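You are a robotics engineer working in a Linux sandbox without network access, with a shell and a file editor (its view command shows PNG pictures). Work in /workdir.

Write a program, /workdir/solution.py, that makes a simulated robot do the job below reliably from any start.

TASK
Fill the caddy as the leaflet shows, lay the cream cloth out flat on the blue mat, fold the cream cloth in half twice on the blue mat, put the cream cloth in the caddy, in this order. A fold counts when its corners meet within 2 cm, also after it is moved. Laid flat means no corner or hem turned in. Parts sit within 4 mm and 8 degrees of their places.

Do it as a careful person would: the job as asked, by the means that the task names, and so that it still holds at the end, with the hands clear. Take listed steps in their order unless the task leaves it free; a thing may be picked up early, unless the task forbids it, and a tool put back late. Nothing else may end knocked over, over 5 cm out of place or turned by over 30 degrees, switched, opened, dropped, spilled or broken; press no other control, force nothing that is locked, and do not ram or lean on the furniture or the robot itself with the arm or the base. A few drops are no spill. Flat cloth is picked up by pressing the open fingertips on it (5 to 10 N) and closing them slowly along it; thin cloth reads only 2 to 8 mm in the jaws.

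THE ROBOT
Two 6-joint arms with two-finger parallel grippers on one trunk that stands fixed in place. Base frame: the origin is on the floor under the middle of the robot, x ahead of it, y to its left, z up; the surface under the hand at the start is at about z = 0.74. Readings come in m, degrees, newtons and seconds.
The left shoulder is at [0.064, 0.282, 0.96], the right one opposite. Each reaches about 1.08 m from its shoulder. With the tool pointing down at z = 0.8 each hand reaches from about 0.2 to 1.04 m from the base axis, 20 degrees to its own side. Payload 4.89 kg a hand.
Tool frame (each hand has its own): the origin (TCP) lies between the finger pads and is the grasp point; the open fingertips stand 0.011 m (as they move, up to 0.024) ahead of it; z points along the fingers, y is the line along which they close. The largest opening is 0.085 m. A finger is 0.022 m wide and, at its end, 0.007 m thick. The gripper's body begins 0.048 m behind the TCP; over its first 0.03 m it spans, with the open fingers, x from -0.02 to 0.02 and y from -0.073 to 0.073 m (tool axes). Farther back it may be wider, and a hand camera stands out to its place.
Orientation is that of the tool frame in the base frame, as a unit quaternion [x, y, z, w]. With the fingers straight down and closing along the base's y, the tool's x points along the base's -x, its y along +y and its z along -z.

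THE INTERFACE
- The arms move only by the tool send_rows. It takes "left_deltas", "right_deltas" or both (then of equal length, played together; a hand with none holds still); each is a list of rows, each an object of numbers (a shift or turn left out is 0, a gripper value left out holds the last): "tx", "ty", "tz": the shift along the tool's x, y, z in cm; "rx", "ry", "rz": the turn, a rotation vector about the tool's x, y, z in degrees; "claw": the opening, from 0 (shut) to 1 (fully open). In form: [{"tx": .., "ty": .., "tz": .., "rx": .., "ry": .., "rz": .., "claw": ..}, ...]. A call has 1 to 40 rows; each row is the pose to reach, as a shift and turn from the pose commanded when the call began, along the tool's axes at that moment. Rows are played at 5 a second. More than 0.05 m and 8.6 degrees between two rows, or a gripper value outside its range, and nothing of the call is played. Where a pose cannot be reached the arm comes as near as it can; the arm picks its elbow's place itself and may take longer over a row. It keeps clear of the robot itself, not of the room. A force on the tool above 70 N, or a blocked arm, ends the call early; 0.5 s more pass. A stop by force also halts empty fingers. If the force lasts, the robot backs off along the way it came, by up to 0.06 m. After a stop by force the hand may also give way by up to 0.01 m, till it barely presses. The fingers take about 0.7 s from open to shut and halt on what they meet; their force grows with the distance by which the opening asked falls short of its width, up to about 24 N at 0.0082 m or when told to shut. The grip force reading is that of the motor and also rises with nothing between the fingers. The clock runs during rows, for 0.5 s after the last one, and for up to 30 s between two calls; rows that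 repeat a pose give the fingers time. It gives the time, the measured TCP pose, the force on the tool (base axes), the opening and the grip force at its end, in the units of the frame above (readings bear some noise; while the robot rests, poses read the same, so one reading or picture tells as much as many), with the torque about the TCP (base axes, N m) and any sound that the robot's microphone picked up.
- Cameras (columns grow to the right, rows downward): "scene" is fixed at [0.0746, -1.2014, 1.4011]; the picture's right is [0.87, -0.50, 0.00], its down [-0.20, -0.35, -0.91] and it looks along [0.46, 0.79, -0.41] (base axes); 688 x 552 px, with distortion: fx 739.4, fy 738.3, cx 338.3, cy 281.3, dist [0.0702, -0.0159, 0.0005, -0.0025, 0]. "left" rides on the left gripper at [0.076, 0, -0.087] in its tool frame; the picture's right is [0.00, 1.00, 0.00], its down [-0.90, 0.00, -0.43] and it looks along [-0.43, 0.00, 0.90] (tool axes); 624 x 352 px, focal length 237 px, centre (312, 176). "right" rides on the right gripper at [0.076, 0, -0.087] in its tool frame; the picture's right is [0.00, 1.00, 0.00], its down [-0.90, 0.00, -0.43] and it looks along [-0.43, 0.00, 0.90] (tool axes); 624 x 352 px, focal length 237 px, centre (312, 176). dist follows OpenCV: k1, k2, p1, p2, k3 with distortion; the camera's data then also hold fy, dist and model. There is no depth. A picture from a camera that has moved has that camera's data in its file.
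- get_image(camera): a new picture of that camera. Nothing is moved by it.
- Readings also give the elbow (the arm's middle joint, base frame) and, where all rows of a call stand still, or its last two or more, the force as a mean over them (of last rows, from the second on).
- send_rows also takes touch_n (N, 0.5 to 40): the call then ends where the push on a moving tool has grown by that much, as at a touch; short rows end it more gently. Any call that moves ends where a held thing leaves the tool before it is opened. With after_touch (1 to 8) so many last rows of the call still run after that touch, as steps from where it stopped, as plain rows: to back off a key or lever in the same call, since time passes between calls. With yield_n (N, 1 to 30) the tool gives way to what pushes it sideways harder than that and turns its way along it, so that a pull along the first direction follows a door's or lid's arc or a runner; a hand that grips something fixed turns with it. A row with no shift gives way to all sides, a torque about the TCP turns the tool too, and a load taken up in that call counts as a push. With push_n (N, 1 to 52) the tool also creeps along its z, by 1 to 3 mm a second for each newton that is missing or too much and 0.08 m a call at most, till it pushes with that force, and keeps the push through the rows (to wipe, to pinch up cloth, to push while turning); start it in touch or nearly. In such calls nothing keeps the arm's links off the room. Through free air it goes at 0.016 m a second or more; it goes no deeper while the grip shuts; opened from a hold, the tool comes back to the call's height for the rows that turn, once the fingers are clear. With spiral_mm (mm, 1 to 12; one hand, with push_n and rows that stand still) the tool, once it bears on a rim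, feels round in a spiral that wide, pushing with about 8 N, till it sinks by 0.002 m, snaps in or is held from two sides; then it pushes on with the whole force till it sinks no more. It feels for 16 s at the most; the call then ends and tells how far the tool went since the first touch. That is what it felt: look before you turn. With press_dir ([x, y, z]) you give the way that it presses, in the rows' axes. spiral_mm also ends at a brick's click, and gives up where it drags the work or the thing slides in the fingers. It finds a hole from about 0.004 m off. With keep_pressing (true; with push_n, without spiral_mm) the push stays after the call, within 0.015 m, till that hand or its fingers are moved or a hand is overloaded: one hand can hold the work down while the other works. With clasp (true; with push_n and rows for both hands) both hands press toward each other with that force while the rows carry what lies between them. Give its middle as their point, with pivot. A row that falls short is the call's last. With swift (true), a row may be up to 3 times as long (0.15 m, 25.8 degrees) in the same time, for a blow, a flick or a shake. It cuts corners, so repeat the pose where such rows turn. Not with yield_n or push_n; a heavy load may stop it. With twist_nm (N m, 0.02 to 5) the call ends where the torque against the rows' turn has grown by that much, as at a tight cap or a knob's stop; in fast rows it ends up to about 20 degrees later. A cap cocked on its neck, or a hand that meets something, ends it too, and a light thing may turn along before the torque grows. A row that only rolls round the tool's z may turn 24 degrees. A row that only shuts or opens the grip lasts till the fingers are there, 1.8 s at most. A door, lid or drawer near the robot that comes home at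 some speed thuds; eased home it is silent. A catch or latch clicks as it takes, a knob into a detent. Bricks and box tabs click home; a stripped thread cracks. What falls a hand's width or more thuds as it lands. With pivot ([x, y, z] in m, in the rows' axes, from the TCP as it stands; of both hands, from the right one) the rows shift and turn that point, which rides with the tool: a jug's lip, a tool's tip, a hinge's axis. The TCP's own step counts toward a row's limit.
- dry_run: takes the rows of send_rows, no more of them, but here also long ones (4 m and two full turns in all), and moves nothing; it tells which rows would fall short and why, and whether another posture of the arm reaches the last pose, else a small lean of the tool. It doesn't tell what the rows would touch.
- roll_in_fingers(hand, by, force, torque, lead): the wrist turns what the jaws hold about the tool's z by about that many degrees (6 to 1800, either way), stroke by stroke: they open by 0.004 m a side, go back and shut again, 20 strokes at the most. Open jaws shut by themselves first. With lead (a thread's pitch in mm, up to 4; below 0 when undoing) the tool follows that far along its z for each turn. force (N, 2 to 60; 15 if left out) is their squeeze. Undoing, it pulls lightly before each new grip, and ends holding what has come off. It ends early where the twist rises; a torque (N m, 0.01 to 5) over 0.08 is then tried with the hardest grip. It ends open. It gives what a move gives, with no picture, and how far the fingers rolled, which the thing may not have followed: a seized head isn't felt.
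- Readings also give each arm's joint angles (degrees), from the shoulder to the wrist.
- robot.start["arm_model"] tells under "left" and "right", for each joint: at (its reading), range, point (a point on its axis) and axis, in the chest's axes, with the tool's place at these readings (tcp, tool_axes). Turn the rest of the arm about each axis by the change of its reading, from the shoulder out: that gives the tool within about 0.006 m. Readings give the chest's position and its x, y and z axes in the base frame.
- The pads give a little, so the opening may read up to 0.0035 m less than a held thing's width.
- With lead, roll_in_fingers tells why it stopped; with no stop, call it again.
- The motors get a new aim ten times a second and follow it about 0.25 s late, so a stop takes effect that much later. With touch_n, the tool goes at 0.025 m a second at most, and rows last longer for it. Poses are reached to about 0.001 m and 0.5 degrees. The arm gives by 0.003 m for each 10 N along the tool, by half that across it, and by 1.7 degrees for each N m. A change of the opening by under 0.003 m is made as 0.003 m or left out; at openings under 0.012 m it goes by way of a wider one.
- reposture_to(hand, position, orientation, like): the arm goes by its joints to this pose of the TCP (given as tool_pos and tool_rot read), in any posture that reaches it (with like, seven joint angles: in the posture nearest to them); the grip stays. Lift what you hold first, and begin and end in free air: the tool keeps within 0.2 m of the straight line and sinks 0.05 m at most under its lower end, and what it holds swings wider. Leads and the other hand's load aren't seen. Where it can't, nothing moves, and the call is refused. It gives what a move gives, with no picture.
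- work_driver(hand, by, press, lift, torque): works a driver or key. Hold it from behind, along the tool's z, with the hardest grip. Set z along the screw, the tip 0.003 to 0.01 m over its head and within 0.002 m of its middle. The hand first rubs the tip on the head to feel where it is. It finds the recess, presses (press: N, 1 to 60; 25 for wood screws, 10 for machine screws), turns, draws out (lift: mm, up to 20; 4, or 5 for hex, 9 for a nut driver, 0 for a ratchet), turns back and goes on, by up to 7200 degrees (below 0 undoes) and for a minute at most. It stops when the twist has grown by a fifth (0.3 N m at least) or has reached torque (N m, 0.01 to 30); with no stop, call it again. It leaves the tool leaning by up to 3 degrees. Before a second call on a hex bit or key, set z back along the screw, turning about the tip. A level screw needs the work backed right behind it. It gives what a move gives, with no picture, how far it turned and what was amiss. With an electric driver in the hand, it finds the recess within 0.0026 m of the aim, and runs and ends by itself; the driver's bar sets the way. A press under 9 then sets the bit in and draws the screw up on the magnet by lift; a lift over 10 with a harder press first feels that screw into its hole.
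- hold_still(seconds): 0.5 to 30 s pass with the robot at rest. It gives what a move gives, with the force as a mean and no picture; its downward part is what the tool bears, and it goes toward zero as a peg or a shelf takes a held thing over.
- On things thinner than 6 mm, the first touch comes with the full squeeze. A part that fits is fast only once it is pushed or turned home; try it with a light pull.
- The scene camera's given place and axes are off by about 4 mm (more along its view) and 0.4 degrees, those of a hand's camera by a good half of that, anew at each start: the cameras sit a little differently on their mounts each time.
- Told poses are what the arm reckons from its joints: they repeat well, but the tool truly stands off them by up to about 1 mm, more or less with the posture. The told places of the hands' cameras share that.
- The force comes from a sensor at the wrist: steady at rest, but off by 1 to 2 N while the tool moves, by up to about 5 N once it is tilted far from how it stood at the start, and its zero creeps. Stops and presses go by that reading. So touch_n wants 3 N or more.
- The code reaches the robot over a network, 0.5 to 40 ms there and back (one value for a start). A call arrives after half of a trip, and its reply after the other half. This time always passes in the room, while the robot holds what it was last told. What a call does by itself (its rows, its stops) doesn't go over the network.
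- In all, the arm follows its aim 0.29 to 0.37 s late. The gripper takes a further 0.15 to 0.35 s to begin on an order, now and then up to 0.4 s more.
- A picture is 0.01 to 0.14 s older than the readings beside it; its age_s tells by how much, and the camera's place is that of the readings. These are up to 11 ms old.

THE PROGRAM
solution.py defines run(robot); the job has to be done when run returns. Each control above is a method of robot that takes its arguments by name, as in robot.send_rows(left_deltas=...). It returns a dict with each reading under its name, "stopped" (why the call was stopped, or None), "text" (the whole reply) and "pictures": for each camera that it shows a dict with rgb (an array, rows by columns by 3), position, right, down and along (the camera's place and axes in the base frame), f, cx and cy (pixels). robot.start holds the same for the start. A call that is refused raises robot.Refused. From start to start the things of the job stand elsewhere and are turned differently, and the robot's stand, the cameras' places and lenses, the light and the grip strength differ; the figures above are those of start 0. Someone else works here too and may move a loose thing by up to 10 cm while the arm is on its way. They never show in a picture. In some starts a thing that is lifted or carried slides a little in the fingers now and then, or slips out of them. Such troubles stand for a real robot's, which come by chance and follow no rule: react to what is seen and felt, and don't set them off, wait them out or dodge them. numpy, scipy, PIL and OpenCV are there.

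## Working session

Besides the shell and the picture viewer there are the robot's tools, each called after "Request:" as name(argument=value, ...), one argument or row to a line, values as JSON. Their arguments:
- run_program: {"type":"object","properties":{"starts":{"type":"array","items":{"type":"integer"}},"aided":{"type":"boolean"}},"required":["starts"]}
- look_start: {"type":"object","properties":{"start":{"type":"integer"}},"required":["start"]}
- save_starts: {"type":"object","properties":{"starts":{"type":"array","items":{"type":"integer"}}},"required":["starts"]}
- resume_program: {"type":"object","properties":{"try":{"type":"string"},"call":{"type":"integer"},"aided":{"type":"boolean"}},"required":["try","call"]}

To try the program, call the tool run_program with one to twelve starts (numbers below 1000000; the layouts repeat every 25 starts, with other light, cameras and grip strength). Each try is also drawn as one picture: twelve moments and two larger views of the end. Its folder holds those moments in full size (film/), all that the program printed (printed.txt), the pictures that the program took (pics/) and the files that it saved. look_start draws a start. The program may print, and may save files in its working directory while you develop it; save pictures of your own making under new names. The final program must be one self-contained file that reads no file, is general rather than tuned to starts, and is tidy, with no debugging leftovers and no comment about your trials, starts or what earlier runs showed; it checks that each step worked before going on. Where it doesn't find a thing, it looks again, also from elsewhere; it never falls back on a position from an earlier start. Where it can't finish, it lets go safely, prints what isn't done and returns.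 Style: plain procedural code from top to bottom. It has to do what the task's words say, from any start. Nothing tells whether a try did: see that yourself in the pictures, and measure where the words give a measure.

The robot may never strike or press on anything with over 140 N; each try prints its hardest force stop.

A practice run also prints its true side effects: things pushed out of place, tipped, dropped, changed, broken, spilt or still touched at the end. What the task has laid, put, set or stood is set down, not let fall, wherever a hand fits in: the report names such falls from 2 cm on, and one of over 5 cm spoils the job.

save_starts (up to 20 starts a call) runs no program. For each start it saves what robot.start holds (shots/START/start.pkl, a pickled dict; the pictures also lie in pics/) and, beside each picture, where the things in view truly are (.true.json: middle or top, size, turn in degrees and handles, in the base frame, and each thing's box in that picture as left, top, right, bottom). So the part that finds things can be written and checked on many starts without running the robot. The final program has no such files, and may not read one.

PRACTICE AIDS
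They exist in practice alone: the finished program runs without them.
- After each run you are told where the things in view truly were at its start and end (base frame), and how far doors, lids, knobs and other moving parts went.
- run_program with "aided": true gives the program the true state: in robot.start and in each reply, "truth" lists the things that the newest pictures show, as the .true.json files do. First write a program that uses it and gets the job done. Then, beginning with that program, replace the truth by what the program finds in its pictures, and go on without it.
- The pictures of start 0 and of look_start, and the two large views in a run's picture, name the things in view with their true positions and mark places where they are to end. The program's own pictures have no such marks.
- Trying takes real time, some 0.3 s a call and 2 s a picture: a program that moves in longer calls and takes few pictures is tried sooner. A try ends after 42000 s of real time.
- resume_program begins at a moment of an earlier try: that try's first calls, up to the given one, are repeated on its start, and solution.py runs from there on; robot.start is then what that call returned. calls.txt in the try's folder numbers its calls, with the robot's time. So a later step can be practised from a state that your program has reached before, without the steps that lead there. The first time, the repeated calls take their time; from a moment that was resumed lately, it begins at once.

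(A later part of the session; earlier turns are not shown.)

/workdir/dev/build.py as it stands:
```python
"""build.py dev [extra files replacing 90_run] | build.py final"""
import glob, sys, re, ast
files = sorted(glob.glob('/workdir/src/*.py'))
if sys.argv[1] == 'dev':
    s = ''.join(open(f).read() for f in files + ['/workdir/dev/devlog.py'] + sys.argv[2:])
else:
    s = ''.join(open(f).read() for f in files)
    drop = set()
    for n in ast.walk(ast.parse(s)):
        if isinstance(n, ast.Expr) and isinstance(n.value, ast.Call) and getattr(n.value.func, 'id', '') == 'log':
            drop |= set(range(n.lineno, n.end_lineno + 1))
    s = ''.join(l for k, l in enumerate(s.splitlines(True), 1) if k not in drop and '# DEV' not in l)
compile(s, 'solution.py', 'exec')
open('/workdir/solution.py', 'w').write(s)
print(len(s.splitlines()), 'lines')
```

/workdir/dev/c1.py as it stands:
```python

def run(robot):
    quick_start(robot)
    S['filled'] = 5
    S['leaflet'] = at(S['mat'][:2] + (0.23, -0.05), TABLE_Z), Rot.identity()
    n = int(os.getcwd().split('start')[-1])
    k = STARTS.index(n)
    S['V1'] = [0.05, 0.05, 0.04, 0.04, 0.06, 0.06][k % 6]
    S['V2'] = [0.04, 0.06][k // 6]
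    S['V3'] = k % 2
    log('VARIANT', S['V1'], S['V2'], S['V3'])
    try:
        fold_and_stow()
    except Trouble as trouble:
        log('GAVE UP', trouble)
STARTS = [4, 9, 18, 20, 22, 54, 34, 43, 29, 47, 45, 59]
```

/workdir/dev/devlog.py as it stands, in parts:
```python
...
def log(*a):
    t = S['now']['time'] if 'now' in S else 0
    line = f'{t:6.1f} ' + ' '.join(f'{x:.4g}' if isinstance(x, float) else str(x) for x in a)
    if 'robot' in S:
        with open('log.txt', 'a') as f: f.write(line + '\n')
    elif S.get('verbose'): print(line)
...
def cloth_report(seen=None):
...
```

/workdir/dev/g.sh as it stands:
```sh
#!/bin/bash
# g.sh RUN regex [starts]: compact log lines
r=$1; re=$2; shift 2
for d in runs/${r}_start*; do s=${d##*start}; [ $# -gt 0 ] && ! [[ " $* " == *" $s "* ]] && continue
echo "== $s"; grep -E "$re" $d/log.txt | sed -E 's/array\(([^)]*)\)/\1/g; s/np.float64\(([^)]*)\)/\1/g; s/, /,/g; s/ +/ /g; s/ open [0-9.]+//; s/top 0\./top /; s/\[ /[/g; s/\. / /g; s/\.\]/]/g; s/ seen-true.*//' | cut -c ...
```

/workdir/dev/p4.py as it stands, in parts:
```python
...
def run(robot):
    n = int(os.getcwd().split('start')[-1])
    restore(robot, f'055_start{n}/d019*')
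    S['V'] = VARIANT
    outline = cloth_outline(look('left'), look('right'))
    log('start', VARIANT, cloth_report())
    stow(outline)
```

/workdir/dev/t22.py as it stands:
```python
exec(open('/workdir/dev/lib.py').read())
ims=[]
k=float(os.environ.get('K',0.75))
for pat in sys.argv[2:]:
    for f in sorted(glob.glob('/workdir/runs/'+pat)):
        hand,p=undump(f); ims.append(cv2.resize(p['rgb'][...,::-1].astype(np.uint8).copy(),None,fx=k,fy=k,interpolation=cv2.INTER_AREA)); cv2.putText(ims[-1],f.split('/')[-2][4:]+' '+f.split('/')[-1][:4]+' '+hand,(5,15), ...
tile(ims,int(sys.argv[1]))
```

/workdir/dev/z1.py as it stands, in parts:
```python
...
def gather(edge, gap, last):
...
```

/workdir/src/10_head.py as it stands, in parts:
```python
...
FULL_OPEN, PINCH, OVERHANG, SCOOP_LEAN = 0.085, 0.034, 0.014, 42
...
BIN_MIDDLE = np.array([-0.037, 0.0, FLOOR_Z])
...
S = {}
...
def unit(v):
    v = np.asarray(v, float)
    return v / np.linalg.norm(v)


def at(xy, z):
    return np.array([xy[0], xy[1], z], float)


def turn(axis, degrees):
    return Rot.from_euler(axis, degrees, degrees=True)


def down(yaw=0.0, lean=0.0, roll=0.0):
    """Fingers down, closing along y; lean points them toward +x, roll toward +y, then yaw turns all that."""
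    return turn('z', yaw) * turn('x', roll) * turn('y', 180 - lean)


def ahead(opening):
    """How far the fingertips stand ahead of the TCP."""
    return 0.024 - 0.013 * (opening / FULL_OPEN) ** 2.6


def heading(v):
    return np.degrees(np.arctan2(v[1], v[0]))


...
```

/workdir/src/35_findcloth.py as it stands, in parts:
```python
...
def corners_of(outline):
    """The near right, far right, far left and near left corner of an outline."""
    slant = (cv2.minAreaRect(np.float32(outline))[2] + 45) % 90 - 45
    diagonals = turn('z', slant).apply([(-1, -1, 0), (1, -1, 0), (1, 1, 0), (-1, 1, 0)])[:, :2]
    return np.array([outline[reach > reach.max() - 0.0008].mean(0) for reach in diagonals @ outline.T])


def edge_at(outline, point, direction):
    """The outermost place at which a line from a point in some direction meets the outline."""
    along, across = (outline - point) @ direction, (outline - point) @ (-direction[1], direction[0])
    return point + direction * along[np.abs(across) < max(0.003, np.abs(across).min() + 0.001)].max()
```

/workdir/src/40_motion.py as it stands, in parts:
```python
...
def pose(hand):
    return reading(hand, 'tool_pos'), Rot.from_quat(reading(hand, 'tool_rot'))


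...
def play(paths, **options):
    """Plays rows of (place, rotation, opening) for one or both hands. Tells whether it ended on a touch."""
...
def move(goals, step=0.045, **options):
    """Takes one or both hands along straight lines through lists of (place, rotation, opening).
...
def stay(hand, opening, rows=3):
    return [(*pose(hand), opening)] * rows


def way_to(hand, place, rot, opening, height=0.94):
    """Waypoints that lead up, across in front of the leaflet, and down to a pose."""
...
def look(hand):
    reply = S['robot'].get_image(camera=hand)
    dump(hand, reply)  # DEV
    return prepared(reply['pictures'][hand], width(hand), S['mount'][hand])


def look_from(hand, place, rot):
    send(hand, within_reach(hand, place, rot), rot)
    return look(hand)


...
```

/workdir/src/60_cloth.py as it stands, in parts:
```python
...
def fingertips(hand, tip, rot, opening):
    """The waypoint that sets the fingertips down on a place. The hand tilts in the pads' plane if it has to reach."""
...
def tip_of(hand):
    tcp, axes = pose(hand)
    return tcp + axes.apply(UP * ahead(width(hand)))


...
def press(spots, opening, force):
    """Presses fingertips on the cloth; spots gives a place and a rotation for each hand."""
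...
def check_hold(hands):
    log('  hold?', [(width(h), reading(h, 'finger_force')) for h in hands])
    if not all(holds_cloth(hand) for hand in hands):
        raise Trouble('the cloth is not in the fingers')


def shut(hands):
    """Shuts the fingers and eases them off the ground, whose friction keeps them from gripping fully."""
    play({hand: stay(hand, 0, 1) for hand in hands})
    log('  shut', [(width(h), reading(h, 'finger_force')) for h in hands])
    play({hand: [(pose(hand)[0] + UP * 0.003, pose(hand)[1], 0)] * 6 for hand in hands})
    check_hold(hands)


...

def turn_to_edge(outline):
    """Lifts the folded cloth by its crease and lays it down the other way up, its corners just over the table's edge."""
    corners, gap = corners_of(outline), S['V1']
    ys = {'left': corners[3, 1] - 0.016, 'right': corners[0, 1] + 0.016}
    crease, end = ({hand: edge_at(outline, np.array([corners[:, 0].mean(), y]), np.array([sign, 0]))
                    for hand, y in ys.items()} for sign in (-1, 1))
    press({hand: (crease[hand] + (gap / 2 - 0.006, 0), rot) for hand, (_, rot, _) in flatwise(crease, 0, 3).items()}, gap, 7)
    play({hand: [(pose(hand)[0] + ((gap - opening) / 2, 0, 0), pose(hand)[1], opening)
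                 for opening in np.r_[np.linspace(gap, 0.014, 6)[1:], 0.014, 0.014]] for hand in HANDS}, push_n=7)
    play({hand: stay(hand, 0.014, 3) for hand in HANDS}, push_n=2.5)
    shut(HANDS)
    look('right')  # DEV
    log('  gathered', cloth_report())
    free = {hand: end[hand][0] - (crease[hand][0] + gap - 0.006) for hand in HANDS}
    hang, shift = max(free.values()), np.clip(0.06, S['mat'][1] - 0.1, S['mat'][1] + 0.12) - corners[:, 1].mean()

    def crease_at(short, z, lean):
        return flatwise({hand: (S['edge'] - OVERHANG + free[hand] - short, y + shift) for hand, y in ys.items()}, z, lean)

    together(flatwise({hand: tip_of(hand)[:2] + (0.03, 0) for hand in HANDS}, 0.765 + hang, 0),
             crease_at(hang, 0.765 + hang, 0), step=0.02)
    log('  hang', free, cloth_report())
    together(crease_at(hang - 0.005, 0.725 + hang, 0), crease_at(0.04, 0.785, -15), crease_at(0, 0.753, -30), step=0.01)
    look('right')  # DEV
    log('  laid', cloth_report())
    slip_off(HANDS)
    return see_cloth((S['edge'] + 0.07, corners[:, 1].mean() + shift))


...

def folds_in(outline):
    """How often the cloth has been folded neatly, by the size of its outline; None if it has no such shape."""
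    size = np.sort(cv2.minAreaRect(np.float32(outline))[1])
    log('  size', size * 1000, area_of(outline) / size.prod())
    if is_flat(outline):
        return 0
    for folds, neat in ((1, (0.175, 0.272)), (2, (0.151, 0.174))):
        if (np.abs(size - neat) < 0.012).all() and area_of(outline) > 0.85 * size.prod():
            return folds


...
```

```bash
cd /workdir; cp src/60_cloth.py dev/60_cloth_v5.py; python3 - <<'E'
s=open('src/60_cloth.py').read()
a=s.index('def turn_to_edge(outline):'); b=s.index('def folds_in(outline):')
new='''def gather(outline):
    """Pushes the middle of the folded cloth's far side together in the right hand, which so gets all its layers.

    Gives the heading of that side."""
    gap, inset = S['V1'], S['V2']
    _, right, left, _ = corners_of(outline)
    along = unit(left - right)
    outward = np.array([along[1], -along[0]])
    edge = edge_at(outline, right + along * inset - outward * 0.05, outward)
    move({'left': way_to('left', np.array([0.56, left[1] + 0.38, 0.98]), down(), FULL_OPEN)})
    press({'right': (edge - outward * (gap / 2 - 0.005), turn('z', heading(outward)) * turn('y', 2) * down(90))}, gap, 7)
    tcp, axes = pose('right')
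    play({'right': [(tcp - at(outward * (gap - opening) / 2, ahead(gap) - ahead(opening)), axes, opening)
                    for opening in np.r_[np.linspace(gap, 0.016, 7)[1:], 0.016, 0.016]]}, push_n=7)
    play({'right': stay('right', 0.016)}, push_n=2.5)
    shut(['right'])
    look('right')  # DEV
    log('  gathered', cloth_report())
    return heading(outward)


def stow(outline):
    """Swings the folded cloth round toward the caddy, draws it over the wall and lays it on the bin's floor."""
    yaw = gather(outline)
    place, rot = S['caddy']
    middle, inward = place + rot.apply(BIN_MIDDLE + (S['V2'] - 0.085, 0, 0)), heading(rot.apply((0, -1, 0)))

    def held_at(tip, yaw, lean=10, opening=0.0):
        return fingertips('right', tip, turn('z', yaw) * turn('y', lean) * down(90), opening)

    def over_bin(y, z, *how):
        return held_at(at(middle + rot.apply((0, y, 0)), z), inward, *how)

    trail = np.array([0.085, 0, 0])
    axle = tip_of('right') - turn('z', yaw).apply(trail)
    radius = np.array([0, middle[0] - axle[0], 0])
    move({'right': [held_at(at(axle - turn('z', yaw).apply(radius) + turn('z', angle).apply(trail + radius), 0.757), angle)
                    for angle in np.linspace(yaw, inward, 10)[1:]]}, step=0.015)
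    log('  turned', tip_of('right') - middle, cloth_report())
    before = rot.inv().apply(tip_of('right') - middle)[1]
    move({'right': [over_bin(min(y, before), z) for y, z in
                    ((0.2, 0.765), (0.16, 0.8), (0.1, 0.8), (0.03, 0.775), (-0.03, 0.76), (-0.045, 0.753))]}, step=0.015)
    check_hold(['right'])
    look('right')  # DEV
    log('  laid', cloth_report())
    move({'right': [over_bin(-0.045, 0.753, 10, 0.016)] * 2
          + [over_bin(-0.037 - opening / 2, 0.753, 0, opening) for opening in (0.026, 0.036, 0.046, 0.056, 0.056)]
          + [over_bin(-0.065, z, 0, 0.056) for z in (0.78, 0.82)]}, step=0.015)
    look_from('right', middle + (0.02, 0, 0.17), down(0, -20))
    log('  END', cloth_report())


'''
s=s[:a]+new+s[b:]
open('src/60_cloth.py','w').write(s)
s=open('dev/c1.py').read()
a=s.index("    S['V1']"); b=s.index("    try:")
s=s[:a]+"    S['V1'] = [0.06, 0.05, 0.07][k % 3]\n    S['V2'] = [0.08, 0.095][k // 6]\n    log('VARIANT', S['V1'], S['V2'])\n"+s[b:]
open('dev/c1.py','w').write(s)
E
python3 dev/build.py dev dev/c1.py
```

```text
1508 lines
```

Request:
run_program(
  starts=[4,9,18,20,22,54,34,43,29,47,45,59],
  aided=true,
)

```text
start 4: the program ran to its end; ended at 166 s after 87 calls; force stops 0; side effects: none; picture: runs/065_start4/film.png
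truly, at the start (base frame, m): blue starch bottle middle [0.716, 0.271, 0.803], turned 68.0 degrees; yellow stain stick middle [0.926, 0.381, 0.786], turned 6.0 degrees; round clothes brush middle [0.797, 0.227, 0.793], turned 91.0 degrees; green lint roll middle [0.858, 0.297, 0.79], turned -24.0 degrees; orange stopper middle [0.736, 0.377, 0.752], turned -155.0 degrees; cream cloth middle [0.567, 0.287, 0.739], its own corners [[0.445, 0.455, 0.701], [0.443, 0.12, 0.715], [0.709, 0.124, 0.745], [0.696, 0.456, 0.741]], 94% lying open; blue mat top [0.675, -0.055, 0.744], turned -90.0 degrees; caddy top [0.623, -0.425, 0.744], turned -90.0 degrees; caddy middle [0.66, -0.425, 0.772], turned -90.0 degrees
truly, at the end (base frame, m): blue starch bottle middle [0.716, 0.271, 0.803], turned 68.0 degrees; yellow stain stick middle [0.926, 0.381, 0.786], turned 6.0 degrees; round clothes brush middle [0.797, 0.227, 0.793], turned 91.0 degrees; green lint roll middle [0.858, 0.297, 0.79], turned -24.0 degrees; orange stopper middle [0.736, 0.377, 0.752], turned -155.0 degrees; cream cloth middle [0.618, -0.437, 0.752], its own corners [[0.536, -0.504, 0.759], [0.548, -0.505, 0.758], [0.557, -0.518, 0.746], [0.548, -0.448, 0.745]], 24% lying open; blue mat top [0.675, -0.055, 0.744], turned -90.0 degrees; caddy top [0.623, -0.425, 0.744], turned -90.0 degrees; caddy middle [0.66, -0.425, 0.772], turned -90.0 degrees

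start 9: the program ran to its end; ended at 176 s after 96 calls; force stops 0; side effects: none; picture: runs/065_start9/film.png
truly, at the start (base frame, m): blue starch bottle middle [0.924, 0.105, 0.803], turned -161.0 degrees; yellow stain stick middle [0.784, 0.079, 0.786], turned 73.0 degrees; round clothes brush middle [0.828, 0.219, 0.793], turned -81.0 degrees; green lint roll middle [0.817, 0.144, 0.79], turned 40.0 degrees; orange stopper middle [0.915, 0.241, 0.752], turned -5.0 degrees; cream cloth middle [0.639, 0.214, 0.74], its own corners [[0.511, 0.404, 0.741], [0.489, 0.065, 0.719], [0.758, 0.03, 0.745], [0.791, 0.369, 0.741]], 100% lying open; blue mat top [0.725, -0.155, 0.744], turned -90.0 degrees; caddy top [0.673, -0.525, 0.744], turned -90.0 degrees
truly, at the end (base frame, m): blue starch bottle middle [0.924, 0.105, 0.803], turned -161.0 degrees; yellow stain stick middle [0.796, 0.097, 0.786], turned 72.0 degrees; round clothes brush middle [0.828, 0.219, 0.793], turned -81.0 degrees; green lint roll middle [0.817, 0.144, 0.79], turned 40.0 degrees; orange stopper middle [0.915, 0.241, 0.752], turned -5.0 degrees; cream cloth middle [0.679, -0.527, 0.751], its own corners [[0.592, -0.584, 0.75], [0.598, -0.596, 0.75], [0.593, -0.597, 0.746], [0.623, -0.595, 0.746]], 26% lying open; blue mat top [0.725, -0.155, 0.744], turned -90.0 degrees; caddy top [0.673, -0.525, 0.744], turned -90.0 degrees; caddy middle [0.71, -0.525, 0.772], turned -90.0 degrees

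start 18: the program ran to its end; ended at 234 s after 132 calls; force stops 0; side effects: none; picture: runs/065_start18/film.png
truly, at the start (base frame, m): blue starch bottle middle [0.941, 0.138, 0.803], turned 56.0 degrees; yellow stain stick middle [0.891, 0.354, 0.786], turned -137.0 degrees; round clothes brush middle [0.9, 0.267, 0.793], turned 124.0 degrees; green lint roll middle [0.96, 0.354, 0.79], turned 3.0 degrees; orange stopper middle [0.848, 0.174, 0.752], turned -172.0 degrees; cream cloth middle [0.667, 0.247, 0.739], its own corners [[0.544, 0.43, 0.715], [0.547, 0.09, 0.698], [0.795, 0.07, 0.745], [0.809, 0.411, 0.741]], 96% lying open; blue mat top [0.775, -0.105, 0.744], turned -90.0 degrees; caddy top [0.723, -0.475, 0.744], turned -90.0 degrees
truly, at the end (base frame, m): blue starch bottle middle [0.953, 0.134, 0.803], turned 48.0 degrees; yellow stain stick middle [0.891, 0.354, 0.786], turned -137.0 degrees; round clothes brush middle [0.9, 0.267, 0.793], turned 124.0 degrees; green lint roll middle [0.96, 0.354, 0.79], turned 3.0 degrees; orange stopper middle [0.848, 0.174, 0.752], turned -172.0 degrees; cream cloth middle [0.714, -0.069, 0.752], its own corners [[0.663, -0.029, 0.745], [0.631, -0.205, 0.745], [0.813, -0.178, 0.745], [0.66, -0.012, 0.75]], 46% lying open; blue mat top [0.775, -0.105, 0.744], turned -90.0 degrees; caddy top [0.723, -0.475, 0.744], turned -90.0 degrees; caddy middle [0.76, -0.475, 0.772], turned -90.0 degrees; leaflet middle [1.132, -0.101, 0.873], turned -96.0 degrees

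start 20: the program ran to its end; ended at 170 s after 88 calls; force stops 0; side effects: none; picture: runs/065_start20/film.png
truly, at the start (base frame, m): blue starch bottle middle [0.93, 0.282, 0.803], turned 66.0 degrees; yellow stain stick middle [0.836, 0.348, 0.786], turned -12.0 degrees; round clothes brush middle [1.017, 0.3, 0.793], turned 179.0 degrees; green lint roll middle [0.861, 0.459, 0.79], turned 57.0 degrees; orange stopper middle [0.775, 0.333, 0.752], turned 77.0 degrees; cream cloth middle [0.623, 0.387, 0.74], its own corners [[0.493, 0.566, 0.716], [0.491, 0.226, 0.713], [0.757, 0.215, 0.745], [0.761, 0.555, 0.741]], 100% lying open; blue mat top [0.725, 0.045, 0.744], turned -90.0 degrees; caddy top [0.673, -0.325, 0.744], turned -90.0 degrees; caddy middle [0.71, -0.325, 0.772], turned -90.0 degrees
truly, at the end (base frame, m): blue starch bottle middle [0.93, 0.282, 0.803], turned 66.0 degrees; round clothes brush middle [1.017, 0.3, 0.793], turned 179.0 degrees; orange stopper middle [0.775, 0.333, 0.752], turned 77.0 degrees; cream cloth middle [0.668, -0.331, 0.751], its own corners [[0.584, -0.402, 0.753], [0.592, -0.398, 0.752], [0.594, -0.402, 0.746], [0.594, -0.391, 0.746]], 24% lying open; blue mat top [0.725, 0.045, 0.744], turned -90.0 degrees; caddy top [0.673, -0.325, 0.744], turned -90.0 degrees; caddy middle [0.71, -0.325, 0.772], turned -90.0 degrees

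start 22: the program ran to its end; ended at 169 s after 86 calls; force stops 0; side effects: none; picture: runs/065_start22/film.png
truly, at the start (base frame, m): blue starch bottle middle [0.719, 0.116, 0.803], turned -119.0 degrees; yellow stain stick middle [0.725, 0.19, 0.786], turned -103.0 degrees; round clothes brush middle [0.732, 0.266, 0.793], turned 7.0 degrees; green lint roll middle [0.911, 0.003, 0.79], turned 108.0 degrees; orange stopper middle [0.818, 0.143, 0.752], turned -146.0 degrees; cream cloth middle [0.53, 0.192, 0.74], its own corners [[0.394, 0.366, 0.717], [0.391, 0.026, 0.73], [0.669, 0.022, 0.745], [0.664, 0.364, 0.741]], 100% lying open; blue mat top [0.625, -0.155, 0.744], turned -90.0 degrees; caddy top [0.573, -0.525, 0.744], turned -90.0 degrees; caddy middle [0.61, -0.525, 0.772], turned -90.0 degrees
truly, at the end (base frame, m): blue starch bottle middle [0.719, 0.116, 0.803], turned -119.0 degrees; yellow stain stick middle [0.725, 0.19, 0.786], turned -103.0 degrees; round clothes brush middle [0.732, 0.266, 0.793], turned 7.0 degrees; green lint roll middle [0.911, 0.003, 0.79], turned 108.0 degrees; orange stopper middle [0.818, 0.143, 0.752], turned -146.0 degrees; cream cloth middle [0.568, -0.529, 0.752], its own corners [[0.496, -0.605, 0.746], [0.505, -0.6, 0.746], [0.535, -0.547, 0.746], [0.531, -0.531, 0.746]], 24% lying open; blue mat top [0.625, -0.155, 0.744], turned -90.0 degrees; caddy top [0.573, -0.525, 0.744], turned -90.0 degrees; caddy middle [0.61, -0.525, 0.772], turned -90.0 degrees; leaflet middle [0.933, -0.306, 0.873], turned -102.0 degrees

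start 54: the program ran to its end; ended at 159 s after 86 calls; force stops 0; side effects: none; picture: runs/065_start54/film.png
truly, at the start (base frame, m): blue starch bottle middle [0.716, 0.271, 0.803], turned 68.0 degrees; yellow stain stick middle [0.926, 0.381, 0.786], turned 6.0 degrees; round clothes brush middle [0.797, 0.227, 0.793], turned 91.0 degrees; green lint roll middle [0.858, 0.297, 0.79], turned -24.0 degrees; orange stopper middle [0.736, 0.377, 0.752], turned -155.0 degrees; cream cloth middle [0.567, 0.287, 0.739], its own corners [[0.445, 0.455, 0.701], [0.443, 0.12, 0.715], [0.709, 0.124, 0.745], [0.696, 0.456, 0.741]], 94% lying open; blue mat top [0.675, -0.055, 0.744], turned -90.0 degrees; caddy top [0.623, -0.425, 0.744], turned -90.0 degrees; caddy middle [0.66, -0.425, 0.772], turned -90.0 degrees
truly, at the end (base frame, m): blue starch bottle middle [0.716, 0.271, 0.803], turned 68.0 degrees; yellow stain stick middle [0.926, 0.381, 0.786], turned 6.0 degrees; round clothes brush middle [0.797, 0.227, 0.793], turned 91.0 degrees; green lint roll middle [0.858, 0.297, 0.79], turned -24.0 degrees; orange stopper middle [0.736, 0.377, 0.752], turned -155.0 degrees; cream cloth middle [0.619, -0.445, 0.754], its own corners [[0.543, -0.469, 0.746], [0.564, -0.461, 0.745], [0.57, -0.454, 0.749], [0.571, -0.455, 0.746]], 22% lying open; blue mat top [0.675, -0.055, 0.744], turned -90.0 degrees; caddy top [0.623, -0.425, 0.744], turned -90.0 degrees; caddy middle [0.66, -0.425, 0.772], turned -90.0 degrees

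start 34: the program ran to its end; ended at 346 s after 196 calls; force stops 0; side effects: none; picture: runs/065_start34/film.png
truly, at the start (base frame, m): blue starch bottle middle [0.924, 0.105, 0.803], turned -161.0 degrees; yellow stain stick middle [0.784, 0.079, 0.786], turned 73.0 degrees; round clothes brush middle [0.828, 0.219, 0.793], turned -81.0 degrees; green lint roll middle [0.817, 0.144, 0.79], turned 40.0 degrees; orange stopper middle [0.915, 0.241, 0.752], turned -5.0 degrees; cream cloth middle [0.639, 0.214, 0.74], its own corners [[0.511, 0.404, 0.741], [0.489, 0.065, 0.719], [0.758, 0.03, 0.745], [0.791, 0.369, 0.741]], 100% lying open; blue mat top [0.725, -0.155, 0.744], turned -90.0 degrees; caddy top [0.673, -0.525, 0.744], turned -90.0 degrees
truly, at the end (base frame, m): blue starch bottle middle [0.924, 0.105, 0.803], turned -161.0 degrees; yellow stain stick middle [0.784, 0.079, 0.786], turned 73.0 degrees; round clothes brush middle [0.828, 0.219, 0.793], turned -81.0 degrees; green lint roll middle [0.817, 0.144, 0.79], turned 40.0 degrees; orange stopper middle [0.915, 0.241, 0.752], turned -5.0 degrees; cream cloth middle [0.703, -0.043, 0.748], its own corners [[0.778, -0.116, 0.749], [0.774, -0.111, 0.747], [0.781, -0.116, 0.745], [0.766, -0.129, 0.745]], 27% lying open; blue mat top [0.725, -0.155, 0.744], turned -90.0 degrees; caddy top [0.673, -0.525, 0.744], turned -90.0 degrees; leaflet middle [1.049, -0.188, 0.873], turned -94.0 degrees; caddy middle [0.71, -0.525, 0.772], turned -90.0 degrees

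start 43: the program ran to its end; ended at 245 s after 134 calls; force stops 0; side effects: none; picture: runs/065_start43/film.png
truly, at the start (base frame, m): blue starch bottle middle [0.941, 0.137, 0.803], turned 56.0 degrees; yellow stain stick middle [0.891, 0.354, 0.786], turned -137.0 degrees; round clothes brush middle [0.9, 0.267, 0.793], turned 124.0 degrees; green lint roll middle [0.96, 0.353, 0.79], turned 3.0 degrees; orange stopper middle [0.848, 0.174, 0.752], turned -172.0 degrees; cream cloth middle [0.668, 0.247, 0.739], its own corners [[0.544, 0.43, 0.715], [0.547, 0.09, 0.698], [0.795, 0.07, 0.745], [0.809, 0.411, 0.741]], 96% lying open; blue mat top [0.775, -0.105, 0.744], turned -90.0 degrees; caddy top [0.723, -0.475, 0.744], turned -90.0 degrees
truly, at the end (base frame, m): blue starch bottle middle [0.954, 0.134, 0.803], turned 48.0 degrees; yellow stain stick middle [0.891, 0.354, 0.786], turned -137.0 degrees; round clothes brush middle [0.9, 0.267, 0.793], turned 124.0 degrees; green lint roll middle [0.96, 0.353, 0.79], turned 3.0 degrees; orange stopper middle [0.848, 0.174, 0.752], turned -172.0 degrees; cream cloth middle [0.736, -0.459, 0.754], its own corners [[0.641, -0.527, 0.748], [0.647, -0.526, 0.746], [0.679, -0.475, 0.75], [0.792, -0.35, 0.773]], 29% lying open; blue mat top [0.775, -0.105, 0.744], turned -90.0 degrees; caddy top [0.723, -0.475, 0.744], turned -90.0 degrees; caddy middle [0.76, -0.475, 0.772], turned -90.0 degrees

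start 29: the program ran to its end; ended at 241 s after 138 calls; force stops 0; side effects: none; picture: runs/065_start29/film.png
truly, at the start (base frame, m): blue starch bottle middle [0.716, 0.271, 0.803], turned 68.0 degrees; yellow stain stick middle [0.926, 0.381, 0.786], turned 6.0 degrees; round clothes brush middle [0.797, 0.227, 0.793], turned 91.0 degrees; green lint roll middle [0.858, 0.297, 0.79], turned -24.0 degrees; orange stopper middle [0.736, 0.377, 0.752], turned -155.0 degrees; cream cloth middle [0.567, 0.287, 0.739], its own corners [[0.445, 0.455, 0.701], [0.443, 0.12, 0.715], [0.709, 0.124, 0.745], [0.696, 0.456, 0.741]], 94% lying open; blue mat top [0.675, -0.055, 0.744], turned -90.0 degrees; caddy top [0.623, -0.425, 0.744], turned -90.0 degrees; caddy middle [0.66, -0.425, 0.772], turned -90.0 degrees
truly, at the end (base frame, m): blue starch bottle middle [0.716, 0.271, 0.803], turned 68.0 degrees; yellow stain stick middle [0.926, 0.381, 0.786], turned 6.0 degrees; round clothes brush middle [0.797, 0.227, 0.793], turned 91.0 degrees; green lint roll middle [0.858, 0.297, 0.79], turned -24.0 degrees; orange stopper middle [0.736, 0.377, 0.752], turned -155.0 degrees; cream cloth middle [0.621, -0.44, 0.753], its own corners [[0.58, -0.459, 0.745], [0.583, -0.445, 0.746], [0.605, -0.439, 0.746], [0.584, -0.42, 0.745]], 24% lying open; blue mat top [0.675, -0.055, 0.744], turned -90.0 degrees; caddy top [0.623, -0.425, 0.744], turned -90.0 degrees; caddy middle [0.66, -0.425, 0.772], turned -90.0 degrees

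start 47: the program ran to its end; ended at 166 s after 87 calls; force stops 0; side effects: none; picture: runs/065_start47/film.png
truly, at the start (base frame, m): blue starch bottle middle [0.719, 0.116, 0.803], turned -119.0 degrees; yellow stain stick middle [0.725, 0.19, 0.786], turned -103.0 degrees; round clothes brush middle [0.732, 0.266, 0.793], turned 7.0 degrees; green lint roll middle [0.911, 0.003, 0.79], turned 108.0 degrees; orange stopper middle [0.818, 0.143, 0.752], turned -146.0 degrees; cream cloth middle [0.53, 0.192, 0.74], its own corners [[0.394, 0.366, 0.717], [0.391, 0.026, 0.73], [0.669, 0.022, 0.745], [0.664, 0.364, 0.741]], 100% lying open; blue mat top [0.625, -0.155, 0.744], turned -90.0 degrees; caddy top [0.573, -0.525, 0.744], turned -90.0 degrees; caddy middle [0.61, -0.525, 0.772], turned -90.0 degrees; leaflet middle [0.933, -0.306, 0.873], turned -102.0 degrees
truly, at the end (base frame, m): blue starch bottle middle [0.719, 0.116, 0.803], turned -119.0 degrees; yellow stain stick middle [0.725, 0.19, 0.786], turned -103.0 degrees; round clothes brush middle [0.732, 0.266, 0.793], turned 7.0 degrees; green lint roll middle [0.911, 0.003, 0.79], turned 108.0 degrees; orange stopper middle [0.818, 0.143, 0.752], turned -146.0 degrees; cream cloth middle [0.574, -0.53, 0.753], its own corners [[0.535, -0.539, 0.746], [0.539, -0.539, 0.746], [0.543, -0.527, 0.746], [0.54, -0.523, 0.746]], 22% lying open; blue mat top [0.625, -0.155, 0.744], turned -90.0 degrees; caddy top [0.573, -0.525, 0.744], turned -90.0 degrees; caddy middle [0.61, -0.525, 0.772], turned -90.0 degrees; leaflet middle [0.933, -0.306, 0.873], turned -102.0 degrees

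start 45: the program ran to its end; ended at 165 s after 86 calls; force stops 0; side effects: none; picture: runs/065_start45/film.png
truly, at the start (base frame, m): blue starch bottle middle [0.93, 0.282, 0.803], turned 66.0 degrees; yellow stain stick middle [0.836, 0.348, 0.786], turned -12.0 degrees; round clothes brush middle [1.017, 0.3, 0.793], turned 179.0 degrees; green lint roll middle [0.861, 0.459, 0.79], turned 57.0 degrees; orange stopper middle [0.775, 0.333, 0.752], turned 77.0 degrees; cream cloth middle [0.623, 0.387, 0.74], its own corners [[0.493, 0.566, 0.716], [0.491, 0.226, 0.713], [0.757, 0.215, 0.745], [0.761, 0.555, 0.741]], 100% lying open; blue mat top [0.725, 0.045, 0.744], turned -90.0 degrees; caddy top [0.673, -0.325, 0.744], turned -90.0 degrees
truly, at the end (base frame, m): blue starch bottle middle [0.93, 0.282, 0.803], turned 66.0 degrees; yellow stain stick middle [0.836, 0.348, 0.786], turned -12.0 degrees; round clothes brush middle [1.017, 0.3, 0.793], turned 179.0 degrees; green lint roll middle [0.861, 0.459, 0.79], turned 57.0 degrees; orange stopper middle [0.775, 0.333, 0.752], turned 77.0 degrees; cream cloth middle [0.68, -0.331, 0.751], its own corners [[0.616, -0.345, 0.746], [0.622, -0.344, 0.745], [0.64, -0.323, 0.746], [0.633, -0.321, 0.746]], 24% lying open; blue mat top [0.725, 0.045, 0.744], turned -90.0 degrees; caddy top [0.673, -0.325, 0.744], turned -90.0 degrees; caddy middle [0.71, -0.325, 0.772], turned -90.0 degrees

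start 59: the program ran to its end; ended at 161 s after 86 calls; force stops 0; side effects: none; picture: runs/065_start59/film.png
truly, at the start (base frame, m): blue starch bottle middle [0.924, 0.105, 0.803], turned -161.0 degrees; yellow stain stick middle [0.784, 0.079, 0.786], turned 73.0 degrees; round clothes brush middle [0.828, 0.219, 0.793], turned -81.0 degrees; green lint roll middle [0.817, 0.144, 0.79], turned 40.0 degrees; orange stopper middle [0.915, 0.241, 0.752], turned -5.0 degrees; cream cloth middle [0.639, 0.214, 0.74], its own corners [[0.511, 0.404, 0.741], [0.489, 0.065, 0.719], [0.758, 0.03, 0.745], [0.791, 0.369, 0.741]], 100% lying open; blue mat top [0.725, -0.155, 0.744], turned -90.0 degrees; caddy top [0.673, -0.525, 0.744], turned -90.0 degrees; caddy middle [0.71, -0.525, 0.772], turned -90.0 degrees
truly, at the end (base frame, m): blue starch bottle middle [0.924, 0.105, 0.803], turned -161.0 degrees; yellow stain stick middle [0.821, 0.087, 0.752], turned 118.0 degrees; round clothes brush middle [0.828, 0.219, 0.793], turned -81.0 degrees; green lint roll middle [0.817, 0.144, 0.79], turned 40.0 degrees; orange stopper middle [0.915, 0.241, 0.752], turned -5.0 degrees; cream cloth middle [0.674, -0.537, 0.752], its own corners [[0.642, -0.552, 0.746], [0.641, -0.541, 0.746], [0.649, -0.534, 0.746], [0.634, -0.523, 0.745]], 23% lying open; blue mat top [0.725, -0.155, 0.744], turned -90.0 degrees; caddy top [0.673, -0.525, 0.744], turned -90.0 degrees; caddy middle [0.71, -0.525, 0.772], turned -90.0 degrees
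```

```bash
cd /workdir; W=170 dev/g.sh 065 'VARIANT|STEP|TROUBLE|size|gathered|turned|laid at|END|GAVE|shut|cloth .*SPREAD' | grep -v 'STEP lay_flat\|STEP first' | cut -c1-170
```

```text
== 18
 24.8 VARIANT 0.07 0.08
 31.5 size [251 465] 0.7118
 42.6 shut [(0.0016,27.2),(0.0019,27.2)]
 101.0 size [283.4946 341.7244] 0.8747
 111.1 shut [(0.0016,26.8),(0.0019,20.8)]
 155.6 size [290.0809 346.0646] 0.9286
 168.9 shut [(0.0019,26.8),(0.0019,25.2)]
 186.9 size [195 272] 0.8283
 216.4 shut [(0.0058,3.3),(0.0045,3.2)]
 230.5 TROUBLE the left hand fell short of its goal [[0.7692,-0.038 , 0.7813],[0.7696,-0.1729, 0.7808]]
 233.6 GAVE UP the left hand fell short of its goal
== 20
 23.3 VARIANT 0.06 0.08
 29.8 size [258 360] 0.9163
 48.9 shut [(0.0015,36.8),(0.0041,4.2)]
 82.2 size [290.908 348.1121] 0.9214
 95.1 shut [(0.0019,36.5),(0.0019,36.8)]
 115.2 size [176.3361 270.1315] 0.9231
 115.2 STEP second_fold
 137.8 cloth 0.02421 at [43,-136,3] [[-2,4,1],[8,-1,-2],[-2,1,-2],[-2,-3,2]] top 763 SPREAD 12
 137.8 size [150.8345 173.0115] 0.9276
 137.8 STEP stow
 152.2 shut [(0.0041,36.9)]
 154.0 gathered at [20,-127,17] [[-3,-1,11],[20,6,-4],[14,8,-16],[-31,-13,8]] top 775 SPREAD 56
 158.4 turned [-0.0001 0.2038 0.0116] at [-122,-192,19] [[-6,0,10],[8,-20,-3],[16,-13,-18],[-20,34,12]] top 783 SPREAD 66
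 163.4 laid at [-134,-429,19] [[1,-4,9],[4,-15,-4],[5,-6,-17],[-8,26,12]] top 779 SPREAD 46
 169.7 END at [-134,-443,5] [[1,0,3],[3,-4,-3],[3,7,-3],[-7,-4,4]] top 773 SPREAD 16
== 22
 22.5 VARIANT 0.05 0.08
 28.9 size [267 361] 0.9199
 48.4 shut [(0.0016,28.9),(0.0048,2.7)]
 79.9 size [286.6626 351.355 ] 0.9242
 93.2 shut [(0.0019,21.6),(0.0019,28.7)]
 111.0 size [177 271] 0.9226
 111.0 STEP second_fold
 133.6 cloth 0.02423 at [46,28,3] [[0,5,1],[6,-1,-1],[-6,-3,-2],[1,0,2]] top 763 SPREAD 12
 133.6 size [152.7185 174.1564] 0.911
 133.6 STEP stow
 148.6 shut [(0.0036,28.5)]
 150.5 gathered at [42,43,14] [[0,-1,7],[9,4,-13],[-3,9,-13],[-8,-11,19]] top 78 SPREAD 39
 154.9 turned [-0.0005 0.3762 0.0113] at [-118,-29,15] [[-5,1,10],[7,-8,-14],[13,4,-14],[-14,2,20]] top 785 SPREAD 43
 162.2 laid at [-107,-414,10] [[-7,-30,-8],[17,22,-9],[13,39,-8],[-23,-32,24]] top 782 SPREAD 86
 168.7 END at [-108,-416,2] [[-12,-29,0],[18,24,0],[14,40,0],[-21,-34,0]] top 773 SPREAD 82
== 29
 23.1 VARIANT 0.07 0.095
 29.4 size [249 341] 0.9498
 39.9 shut [(0.0015,29.9),(0.002,27.4)]
 99.2 size [284.6923 347.2441] 0.911
 109.2 shut [(0.002,27.7),(0.002,29.7)]
 152.9 size [290 342.9999] 0.9302
 167.0 shut [(0.002,30.4),(0.002,31.)]
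 185.3 size [174.1685 270.6484] 0.9158
 185.3 STEP second_fold
 207.9 cloth 0.02397 at [40,-19,3] [[-5,4,1],[7,-2,-1],[2,-2,-2],[-4,-1,2]] top 764 SPREAD 14
 207.9 size [152 173] 0.9116
 207.9 STEP stow
 222.4 shut [(0.004,30.8)]
 224.2 gathered at [37,2,5] [[-6,-1,0],[4,4,-4],[3,1,-4],[0,-4,8]] top 791 SPREAD 15
 228.6 turned [-0.0017 0.3082 0.0112] at [-109,-117,4] [[-3,6,-1],[3,-4,1],[4,-2,-3],[-5,0,3]] top 797 SPREAD 12
 234.9 laid at [-87,-386,2] [[-5,-4,0],[17,2,0],[-4,20,-1],[-8,-18,0]] top 794 SPREAD 38
 241.3 END at [-87,-386,2] [[-5,-4,0],[17,2,0],[-4,21,-1],[-8,-18,-1]] top 784 SPREAD 39
== 34
 24.9 VARIANT 0.06 0.095
 31.5 size [288.6823 356.4998] 0.8893
 42.4 shut [(0.0016,24.7),(0.0016,33.3)]
 98.5 size [283.3313 349.8894] 0.7864
 113.0 shut [(0.008,3.7),(0.0068,3.6)]
 171.6 size [281.2389 342.8855] 0.7548
 186.6 shut [(0.0044,9.8),(0.002,28.9)]
 245.3 size [277.7805 344.0707] 0.7155
 255.4 shut [(0.002,25.5),(0.0016,27.)]
 287.0 size [280.6647 345.1747] 0.9278
 305.4 shut [(0.002,32.9),(0.002,21.2)]
 322.8 size [172.9894 273.5023] 0.9237
 322.8 STEP second_fold
 346.4 cloth 0.0241 at [50,37,3] [[-1,7,0],[6,2,-2],[-9,-11,-2],[3,2,2]] top 763 SPREAD 20
 346.4 GAVE UP the cloth could not be folded and put away
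== 4
 23.7 VARIANT 0.06 0.08
 30.1 size [249 339.9999] 0.9528
 41.2 shut [(0.0019,28.2),(0.0017,33.7)]
 74.2 size [287 345] 0.9293
 91.6 shut [(0.0019,27.8),(0.0072,5.6)]
 109.3 size [175.256 272.2297] 0.9134
 109.3 STEP second_fold
 132.3 cloth 0.02441 at [41,-16,3] [[-5,2,1],[8,1,-1],[3,1,-2],[-5,-3,2]] top 763 SPREAD 14
 132.3 size [155.0545 172.256 ] 0.914
 132.3 STEP stow
 147.3 shut [(0.0101,26.7)]
 149.2 gathered at [29,-8,18] [[-8,-2,14],[12,6,-17],[11,4,-17],[-15,-9,19]] top 781 SPREAD 48
 153.6 turned [0.0001 0.322 0.012 ] at [-115,-88,18] [[-7,7,16],[11,-6,-15],[19,-12,-17],[-22,12,17]] top 789 SPREAD 58
 160.1 laid at [-127,-431,17] [[-1,-9,15],[11,-23,-15],[1,38,-15],[-13,-7,17]] top 783 SPREAD 62
 166.3 END at [-128,-439,8] [[1,-11,6],[10,-24,-6],[1,46,-7],[-11,-10,7]] top 776 SPREAD 71
== 43
 23.6 VARIANT 0.05 0.095
 30.5 size [252 357] 0.9304
 42.1 shut [(0.0016,26.4),(0.002,26.5)]
 101.5 size [284.2199 350.5476] 0.8062
 114.0 shut [(0.002,29.9),(0.002,29.8)]
 146.9 size [288.5292 345.8034] 0.9238
 161.5 shut [(0.002,28.6),(0.002,28.9)]
 179.5 size [174.9867 271.3857] 0.9248
 179.5 STEP second_fold
 198.1 TROUBLE the left hand fell short of its goal [[0.7919,0.0419,0.8441],[0.8162,-0.1079, 0.8449]]
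 210.4 cloth 0.02475 at [42,-12,3] [[-4,2,1],[7,-2,-2],[-2,0,-2],[-1,-2,3]] top 764 SPREAD 12
 210.4 size [155.4354 172.1039] 0.9252
 210.4 STEP stow
 225.3 shut [(0.0027,30.3)]
 227.2 gathered at [44,-1,6] [[-6,-2,2],[9,3,-5],[-1,5,-5],[-3,-7,9]] top 767 SPREAD 21
 231.6 turned [-0.0007 0.3345 0.0127] true [[-101,-87,7],[-83,-102,1],[26,-30,0],[-110,-92,11]] top 787 PAIRS [-18 15] [-136 -62]
 244.7 END true [[-128,-421,2],[-96,-370,6],[17,-245,29],[-134,-422,4]] top 779 PAIRS [-32 -51] [-151 -177]
== 45
 22.2 VARIANT 0.05 0.095
 28.7 size [258 350] 0.9438
 39.6 shut [(0.0017,40.),(0.002,39.6)]
 72.4 size [290.0428 349.7972] 0.9231
 85.5 shut [(0.002,40.),(0.002,40.2)]
 107.8 size [174.8117 274.2469] 0.9197
 107.8 STEP second_fold
 129.4 cloth 0.0243 at [44,-136,3] [[-3,3,0],[7,-2,-2],[-2,0,-2],[-3,-1,2]] top 763 SPREAD 11
 129.4 size [151.8649 172.9004] 0.9253
 129.4 STEP stow
 147.5 shut [(0.0073,20.6)]
 149.3 gathered at [43,-130,13] [[-5,1,10],[8,3,-12],[1,2,-12],[-4,-5,15]] top 776 SPREAD 31
 153.6 turned [-0.0015 0.2156 0.0092] at [-118,-198,8] [[-2,4,3],[6,-8,-6],[11,-1,-7],[-13,5,8]] top 782 SPREAD 29
 158.9 laid at [-97,-378,2] [[-6,-11,0],[12,11,-1],[5,12,0],[-11,-12,0]] top 783 SPREAD 33
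 165.2 END at [-97,-378,2] [[-6,-11,-1],[12,10,0],[5,12,0],[-12,-12,0]] top 77 SPREAD 33
== 47
 22.2 VARIANT 0.06 0.095
 28.5 size [266 350] 0.946
 43.3 shut [(0.0014,24.8),(0.0022,29.1)]
 74.5 size [290.7283 350.6066] 0.9238
 86.9 shut [(0.0022,31.5),(0.0022,25.6)]
 104.4 size [174.4744 273.8184] 0.9239
 104.4 STEP second_fold
 127.6 cloth 0.02372 at [46,22,3] [[-3,2,0],[6,0,-2],[-3,2,-2],[-1,-3,2]] top 761 SPREAD 9
 127.6 size [147 175] 0.9221
 127.6 STEP stow
 146.1 shut [(0.0068,8.4)]
 147.9 gathered at [40,44,22] [[-3,2,4],[4,2,2],[2,3,-21],[-3,-6,14]] top 786 SPREAD 36
 152.3 turned [0.0006 0.3616 0.0116] at [-107,-59,9] [[0,3,1],[4,-5,-3],[7,1,-7],[-10,0,10]] top 796 SPREAD 24
 159.3 laid at [-86,-377,2] [[0,-7,0],[4,5,-1],[1,9,0],[-4,-7,-1]] top 79 SPREAD 17
 165.5 END at [-86,-377,2] [[0,-7,0],[4,5,0],[1,9,0],[-4,-7,0]] top 774 SPREAD 17
== 54
 22.5 VARIANT 0.07 0.08
 28.9 size [249.1833 340.4119] 0.9515
 39.1 shut [(0.0015,31.7),(0.0021,27.9)]
 71.2 size [286.5006 348.239 ] 0.9257
 83.9 shut [(0.0021,22.4),(0.0021,29.3)]
 103.4 size [174.3362 269.1184] 0.9263
 103.4 STEP second_fold
 125.8 cloth 0.02354 at [45,-20,3] [[-2,3,1],[7,-1,-2],[-2,1,-2],[-2,-3,2]] top 762 SPREAD 10
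 125.8 size [148.5291 172.397 ] 0.9193
 125.8 STEP stow
 140.6 shut [(0.0051,24.)]
 142.4 gathered at [35,6,5] [[-1,2,3],[2,6,-2],[1,-1,-4],[-2,-8,3]] top 78 SPREAD 15
 146.8 turned [0.0006 0.3041 0.0118] at [-103,-109,4] [[-2,-3,2],[4,-6,-1],[23,-2,-2],[-25,11,3]] top 787 SPREAD 50
 152.9 laid at [-112,-404,2] [[1,-3,-1],[7,5,0],[8,5,-1],[-17,-7,0]] top 782 SPREAD 28
 159.3 END at [-113,-405,3] [[2,-1,-2],[8,6,2],[9,5,-1],[-19,-9,-1]] top 78 SPREAD 31
== 59
 22.9 VARIANT 0.07 0.095
 29.6 size [289.1878 354.9282] 0.8889
 40.1 shut [(0.0012,35.6),(0.0016,35.8)]
 73.5 size [290.5192 347.9017] 0.926
 86.9 shut [(0.002,35.3),(0.002,35.9)]
 104.7 size [175 270] 0.9277
 104.7 STEP second_fold
 127.3 cloth 0.02375 at [43,22,3] [[-3,4,1],[6,-2,-2],[0,1,-2],[-3,-3,2]] top 762 SPREAD 11
 127.3 size [148.0445 174.0849] 0.9216
 127.3 STEP stow
 141.6 shut [(0.006,28.5)]
 143.5 gathered at [41,52,3] [[-3,-2,-1],[5,2,-2],[-1,2,-3],[-2,-3,5]] top 783 SPREAD 11
 147.9 turned [-0.0017 0.3525 0.0124] at [-106,-67,2] [[-4,3,0],[-1,-5,-1],[3,2,-1],[0,1,0]] top 79 SPREAD 9
 155.0 laid at [-84,-382,1] [[0,-3,0],[8,3,0],[-7,14,0],[0,-15,0]] top 785 SPREAD 30
 161.5 END at [-84,-383,2] [[0,-3,0],[8,4,0],[-7,15,-1],[1,-14,0]] top 773 SPREAD 30
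== 9
 22.1 VARIANT 0.05 0.08
 28.6 size [288.6761 355.7042] 0.8899
 39.3 shut [(0.0015,34.),(0.0015,35.)]
 83.9 size [288.3693 347.2633] 0.9255
 97.1 shut [(0.0019,35.4),(0.0019,38.8)]
 114.5 size [173 274] 0.9341
 114.5 STEP second_fold
 137.2 cloth 0.02494 at [47,31,2] [[3,-1,2],[6,-9,-1],[2,17,-1],[-10,-8,1]] top 764 SPREAD 28
 137.2 size [153.7305 175.3251] 0.9255
 137.2 STEP stow
 156.8 shut [(0.0059,9.2)]
 158.6 gathered at [33,36,16] [[-4,-5,10],[12,-6,-4],[3,22,-6],[-10,-12,0]] top 774 SPREAD 37
 162.9 turned [0.0003 0.3719 0.012 ] at [-117,-24,23] [[-7,4,7],[-3,-13,-3],[24,1,-4],[-13,8,-1]] top 783 SPREAD 38
 170.3 laid at [-123,-431,15] [[-5,1,10],[-7,-8,-4],[23,-4,-8],[-11,10,3]] top 778 SPREAD 38
 176.3 END at [-124,-438,4] [[-3,-3,2],[-8,-4,-2],[22,-2,-2],[-9,9,2]] top 771 SPREAD 33
```

```bash
cd /workdir; for s in 4 20 22 29 45 47 54 59 9; do ls runs/065_start$s/d*.pkl | tail -3 | xargs -n1 basename | tr '\n' ' '; echo; done; python3 - <<'E'
import glob,subprocess
pats=[]
for s in (20,22,29,45,59,54):
    fs=sorted(glob.glob(f'/workdir/runs/065_start{s}/d*.pkl'))[-3:]
    pats+=[f.split('runs/')[1] for f in fs]
subprocess.run(['python3','dev/t22.py','3']+pats,env=dict(__import__('os').environ,K='0.7'))
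E
```

```text
d020_gather.pkl d021_stow.pkl d022_stow.pkl 
d020_gather.pkl d021_stow.pkl d022_stow.pkl 
d020_gather.pkl d021_stow.pkl d022_stow.pkl 
d030_gather.pkl d031_stow.pkl d032_stow.pkl 
d020_gather.pkl d021_stow.pkl d022_stow.pkl 
d020_gather.pkl d021_stow.pkl d022_stow.pkl 
d020_gather.pkl d021_stow.pkl d022_stow.pkl 
d020_gather.pkl d021_stow.pkl d022_stow.pkl 
d022_gather.pkl d023_stow.pkl d024_stow.pkl 
```

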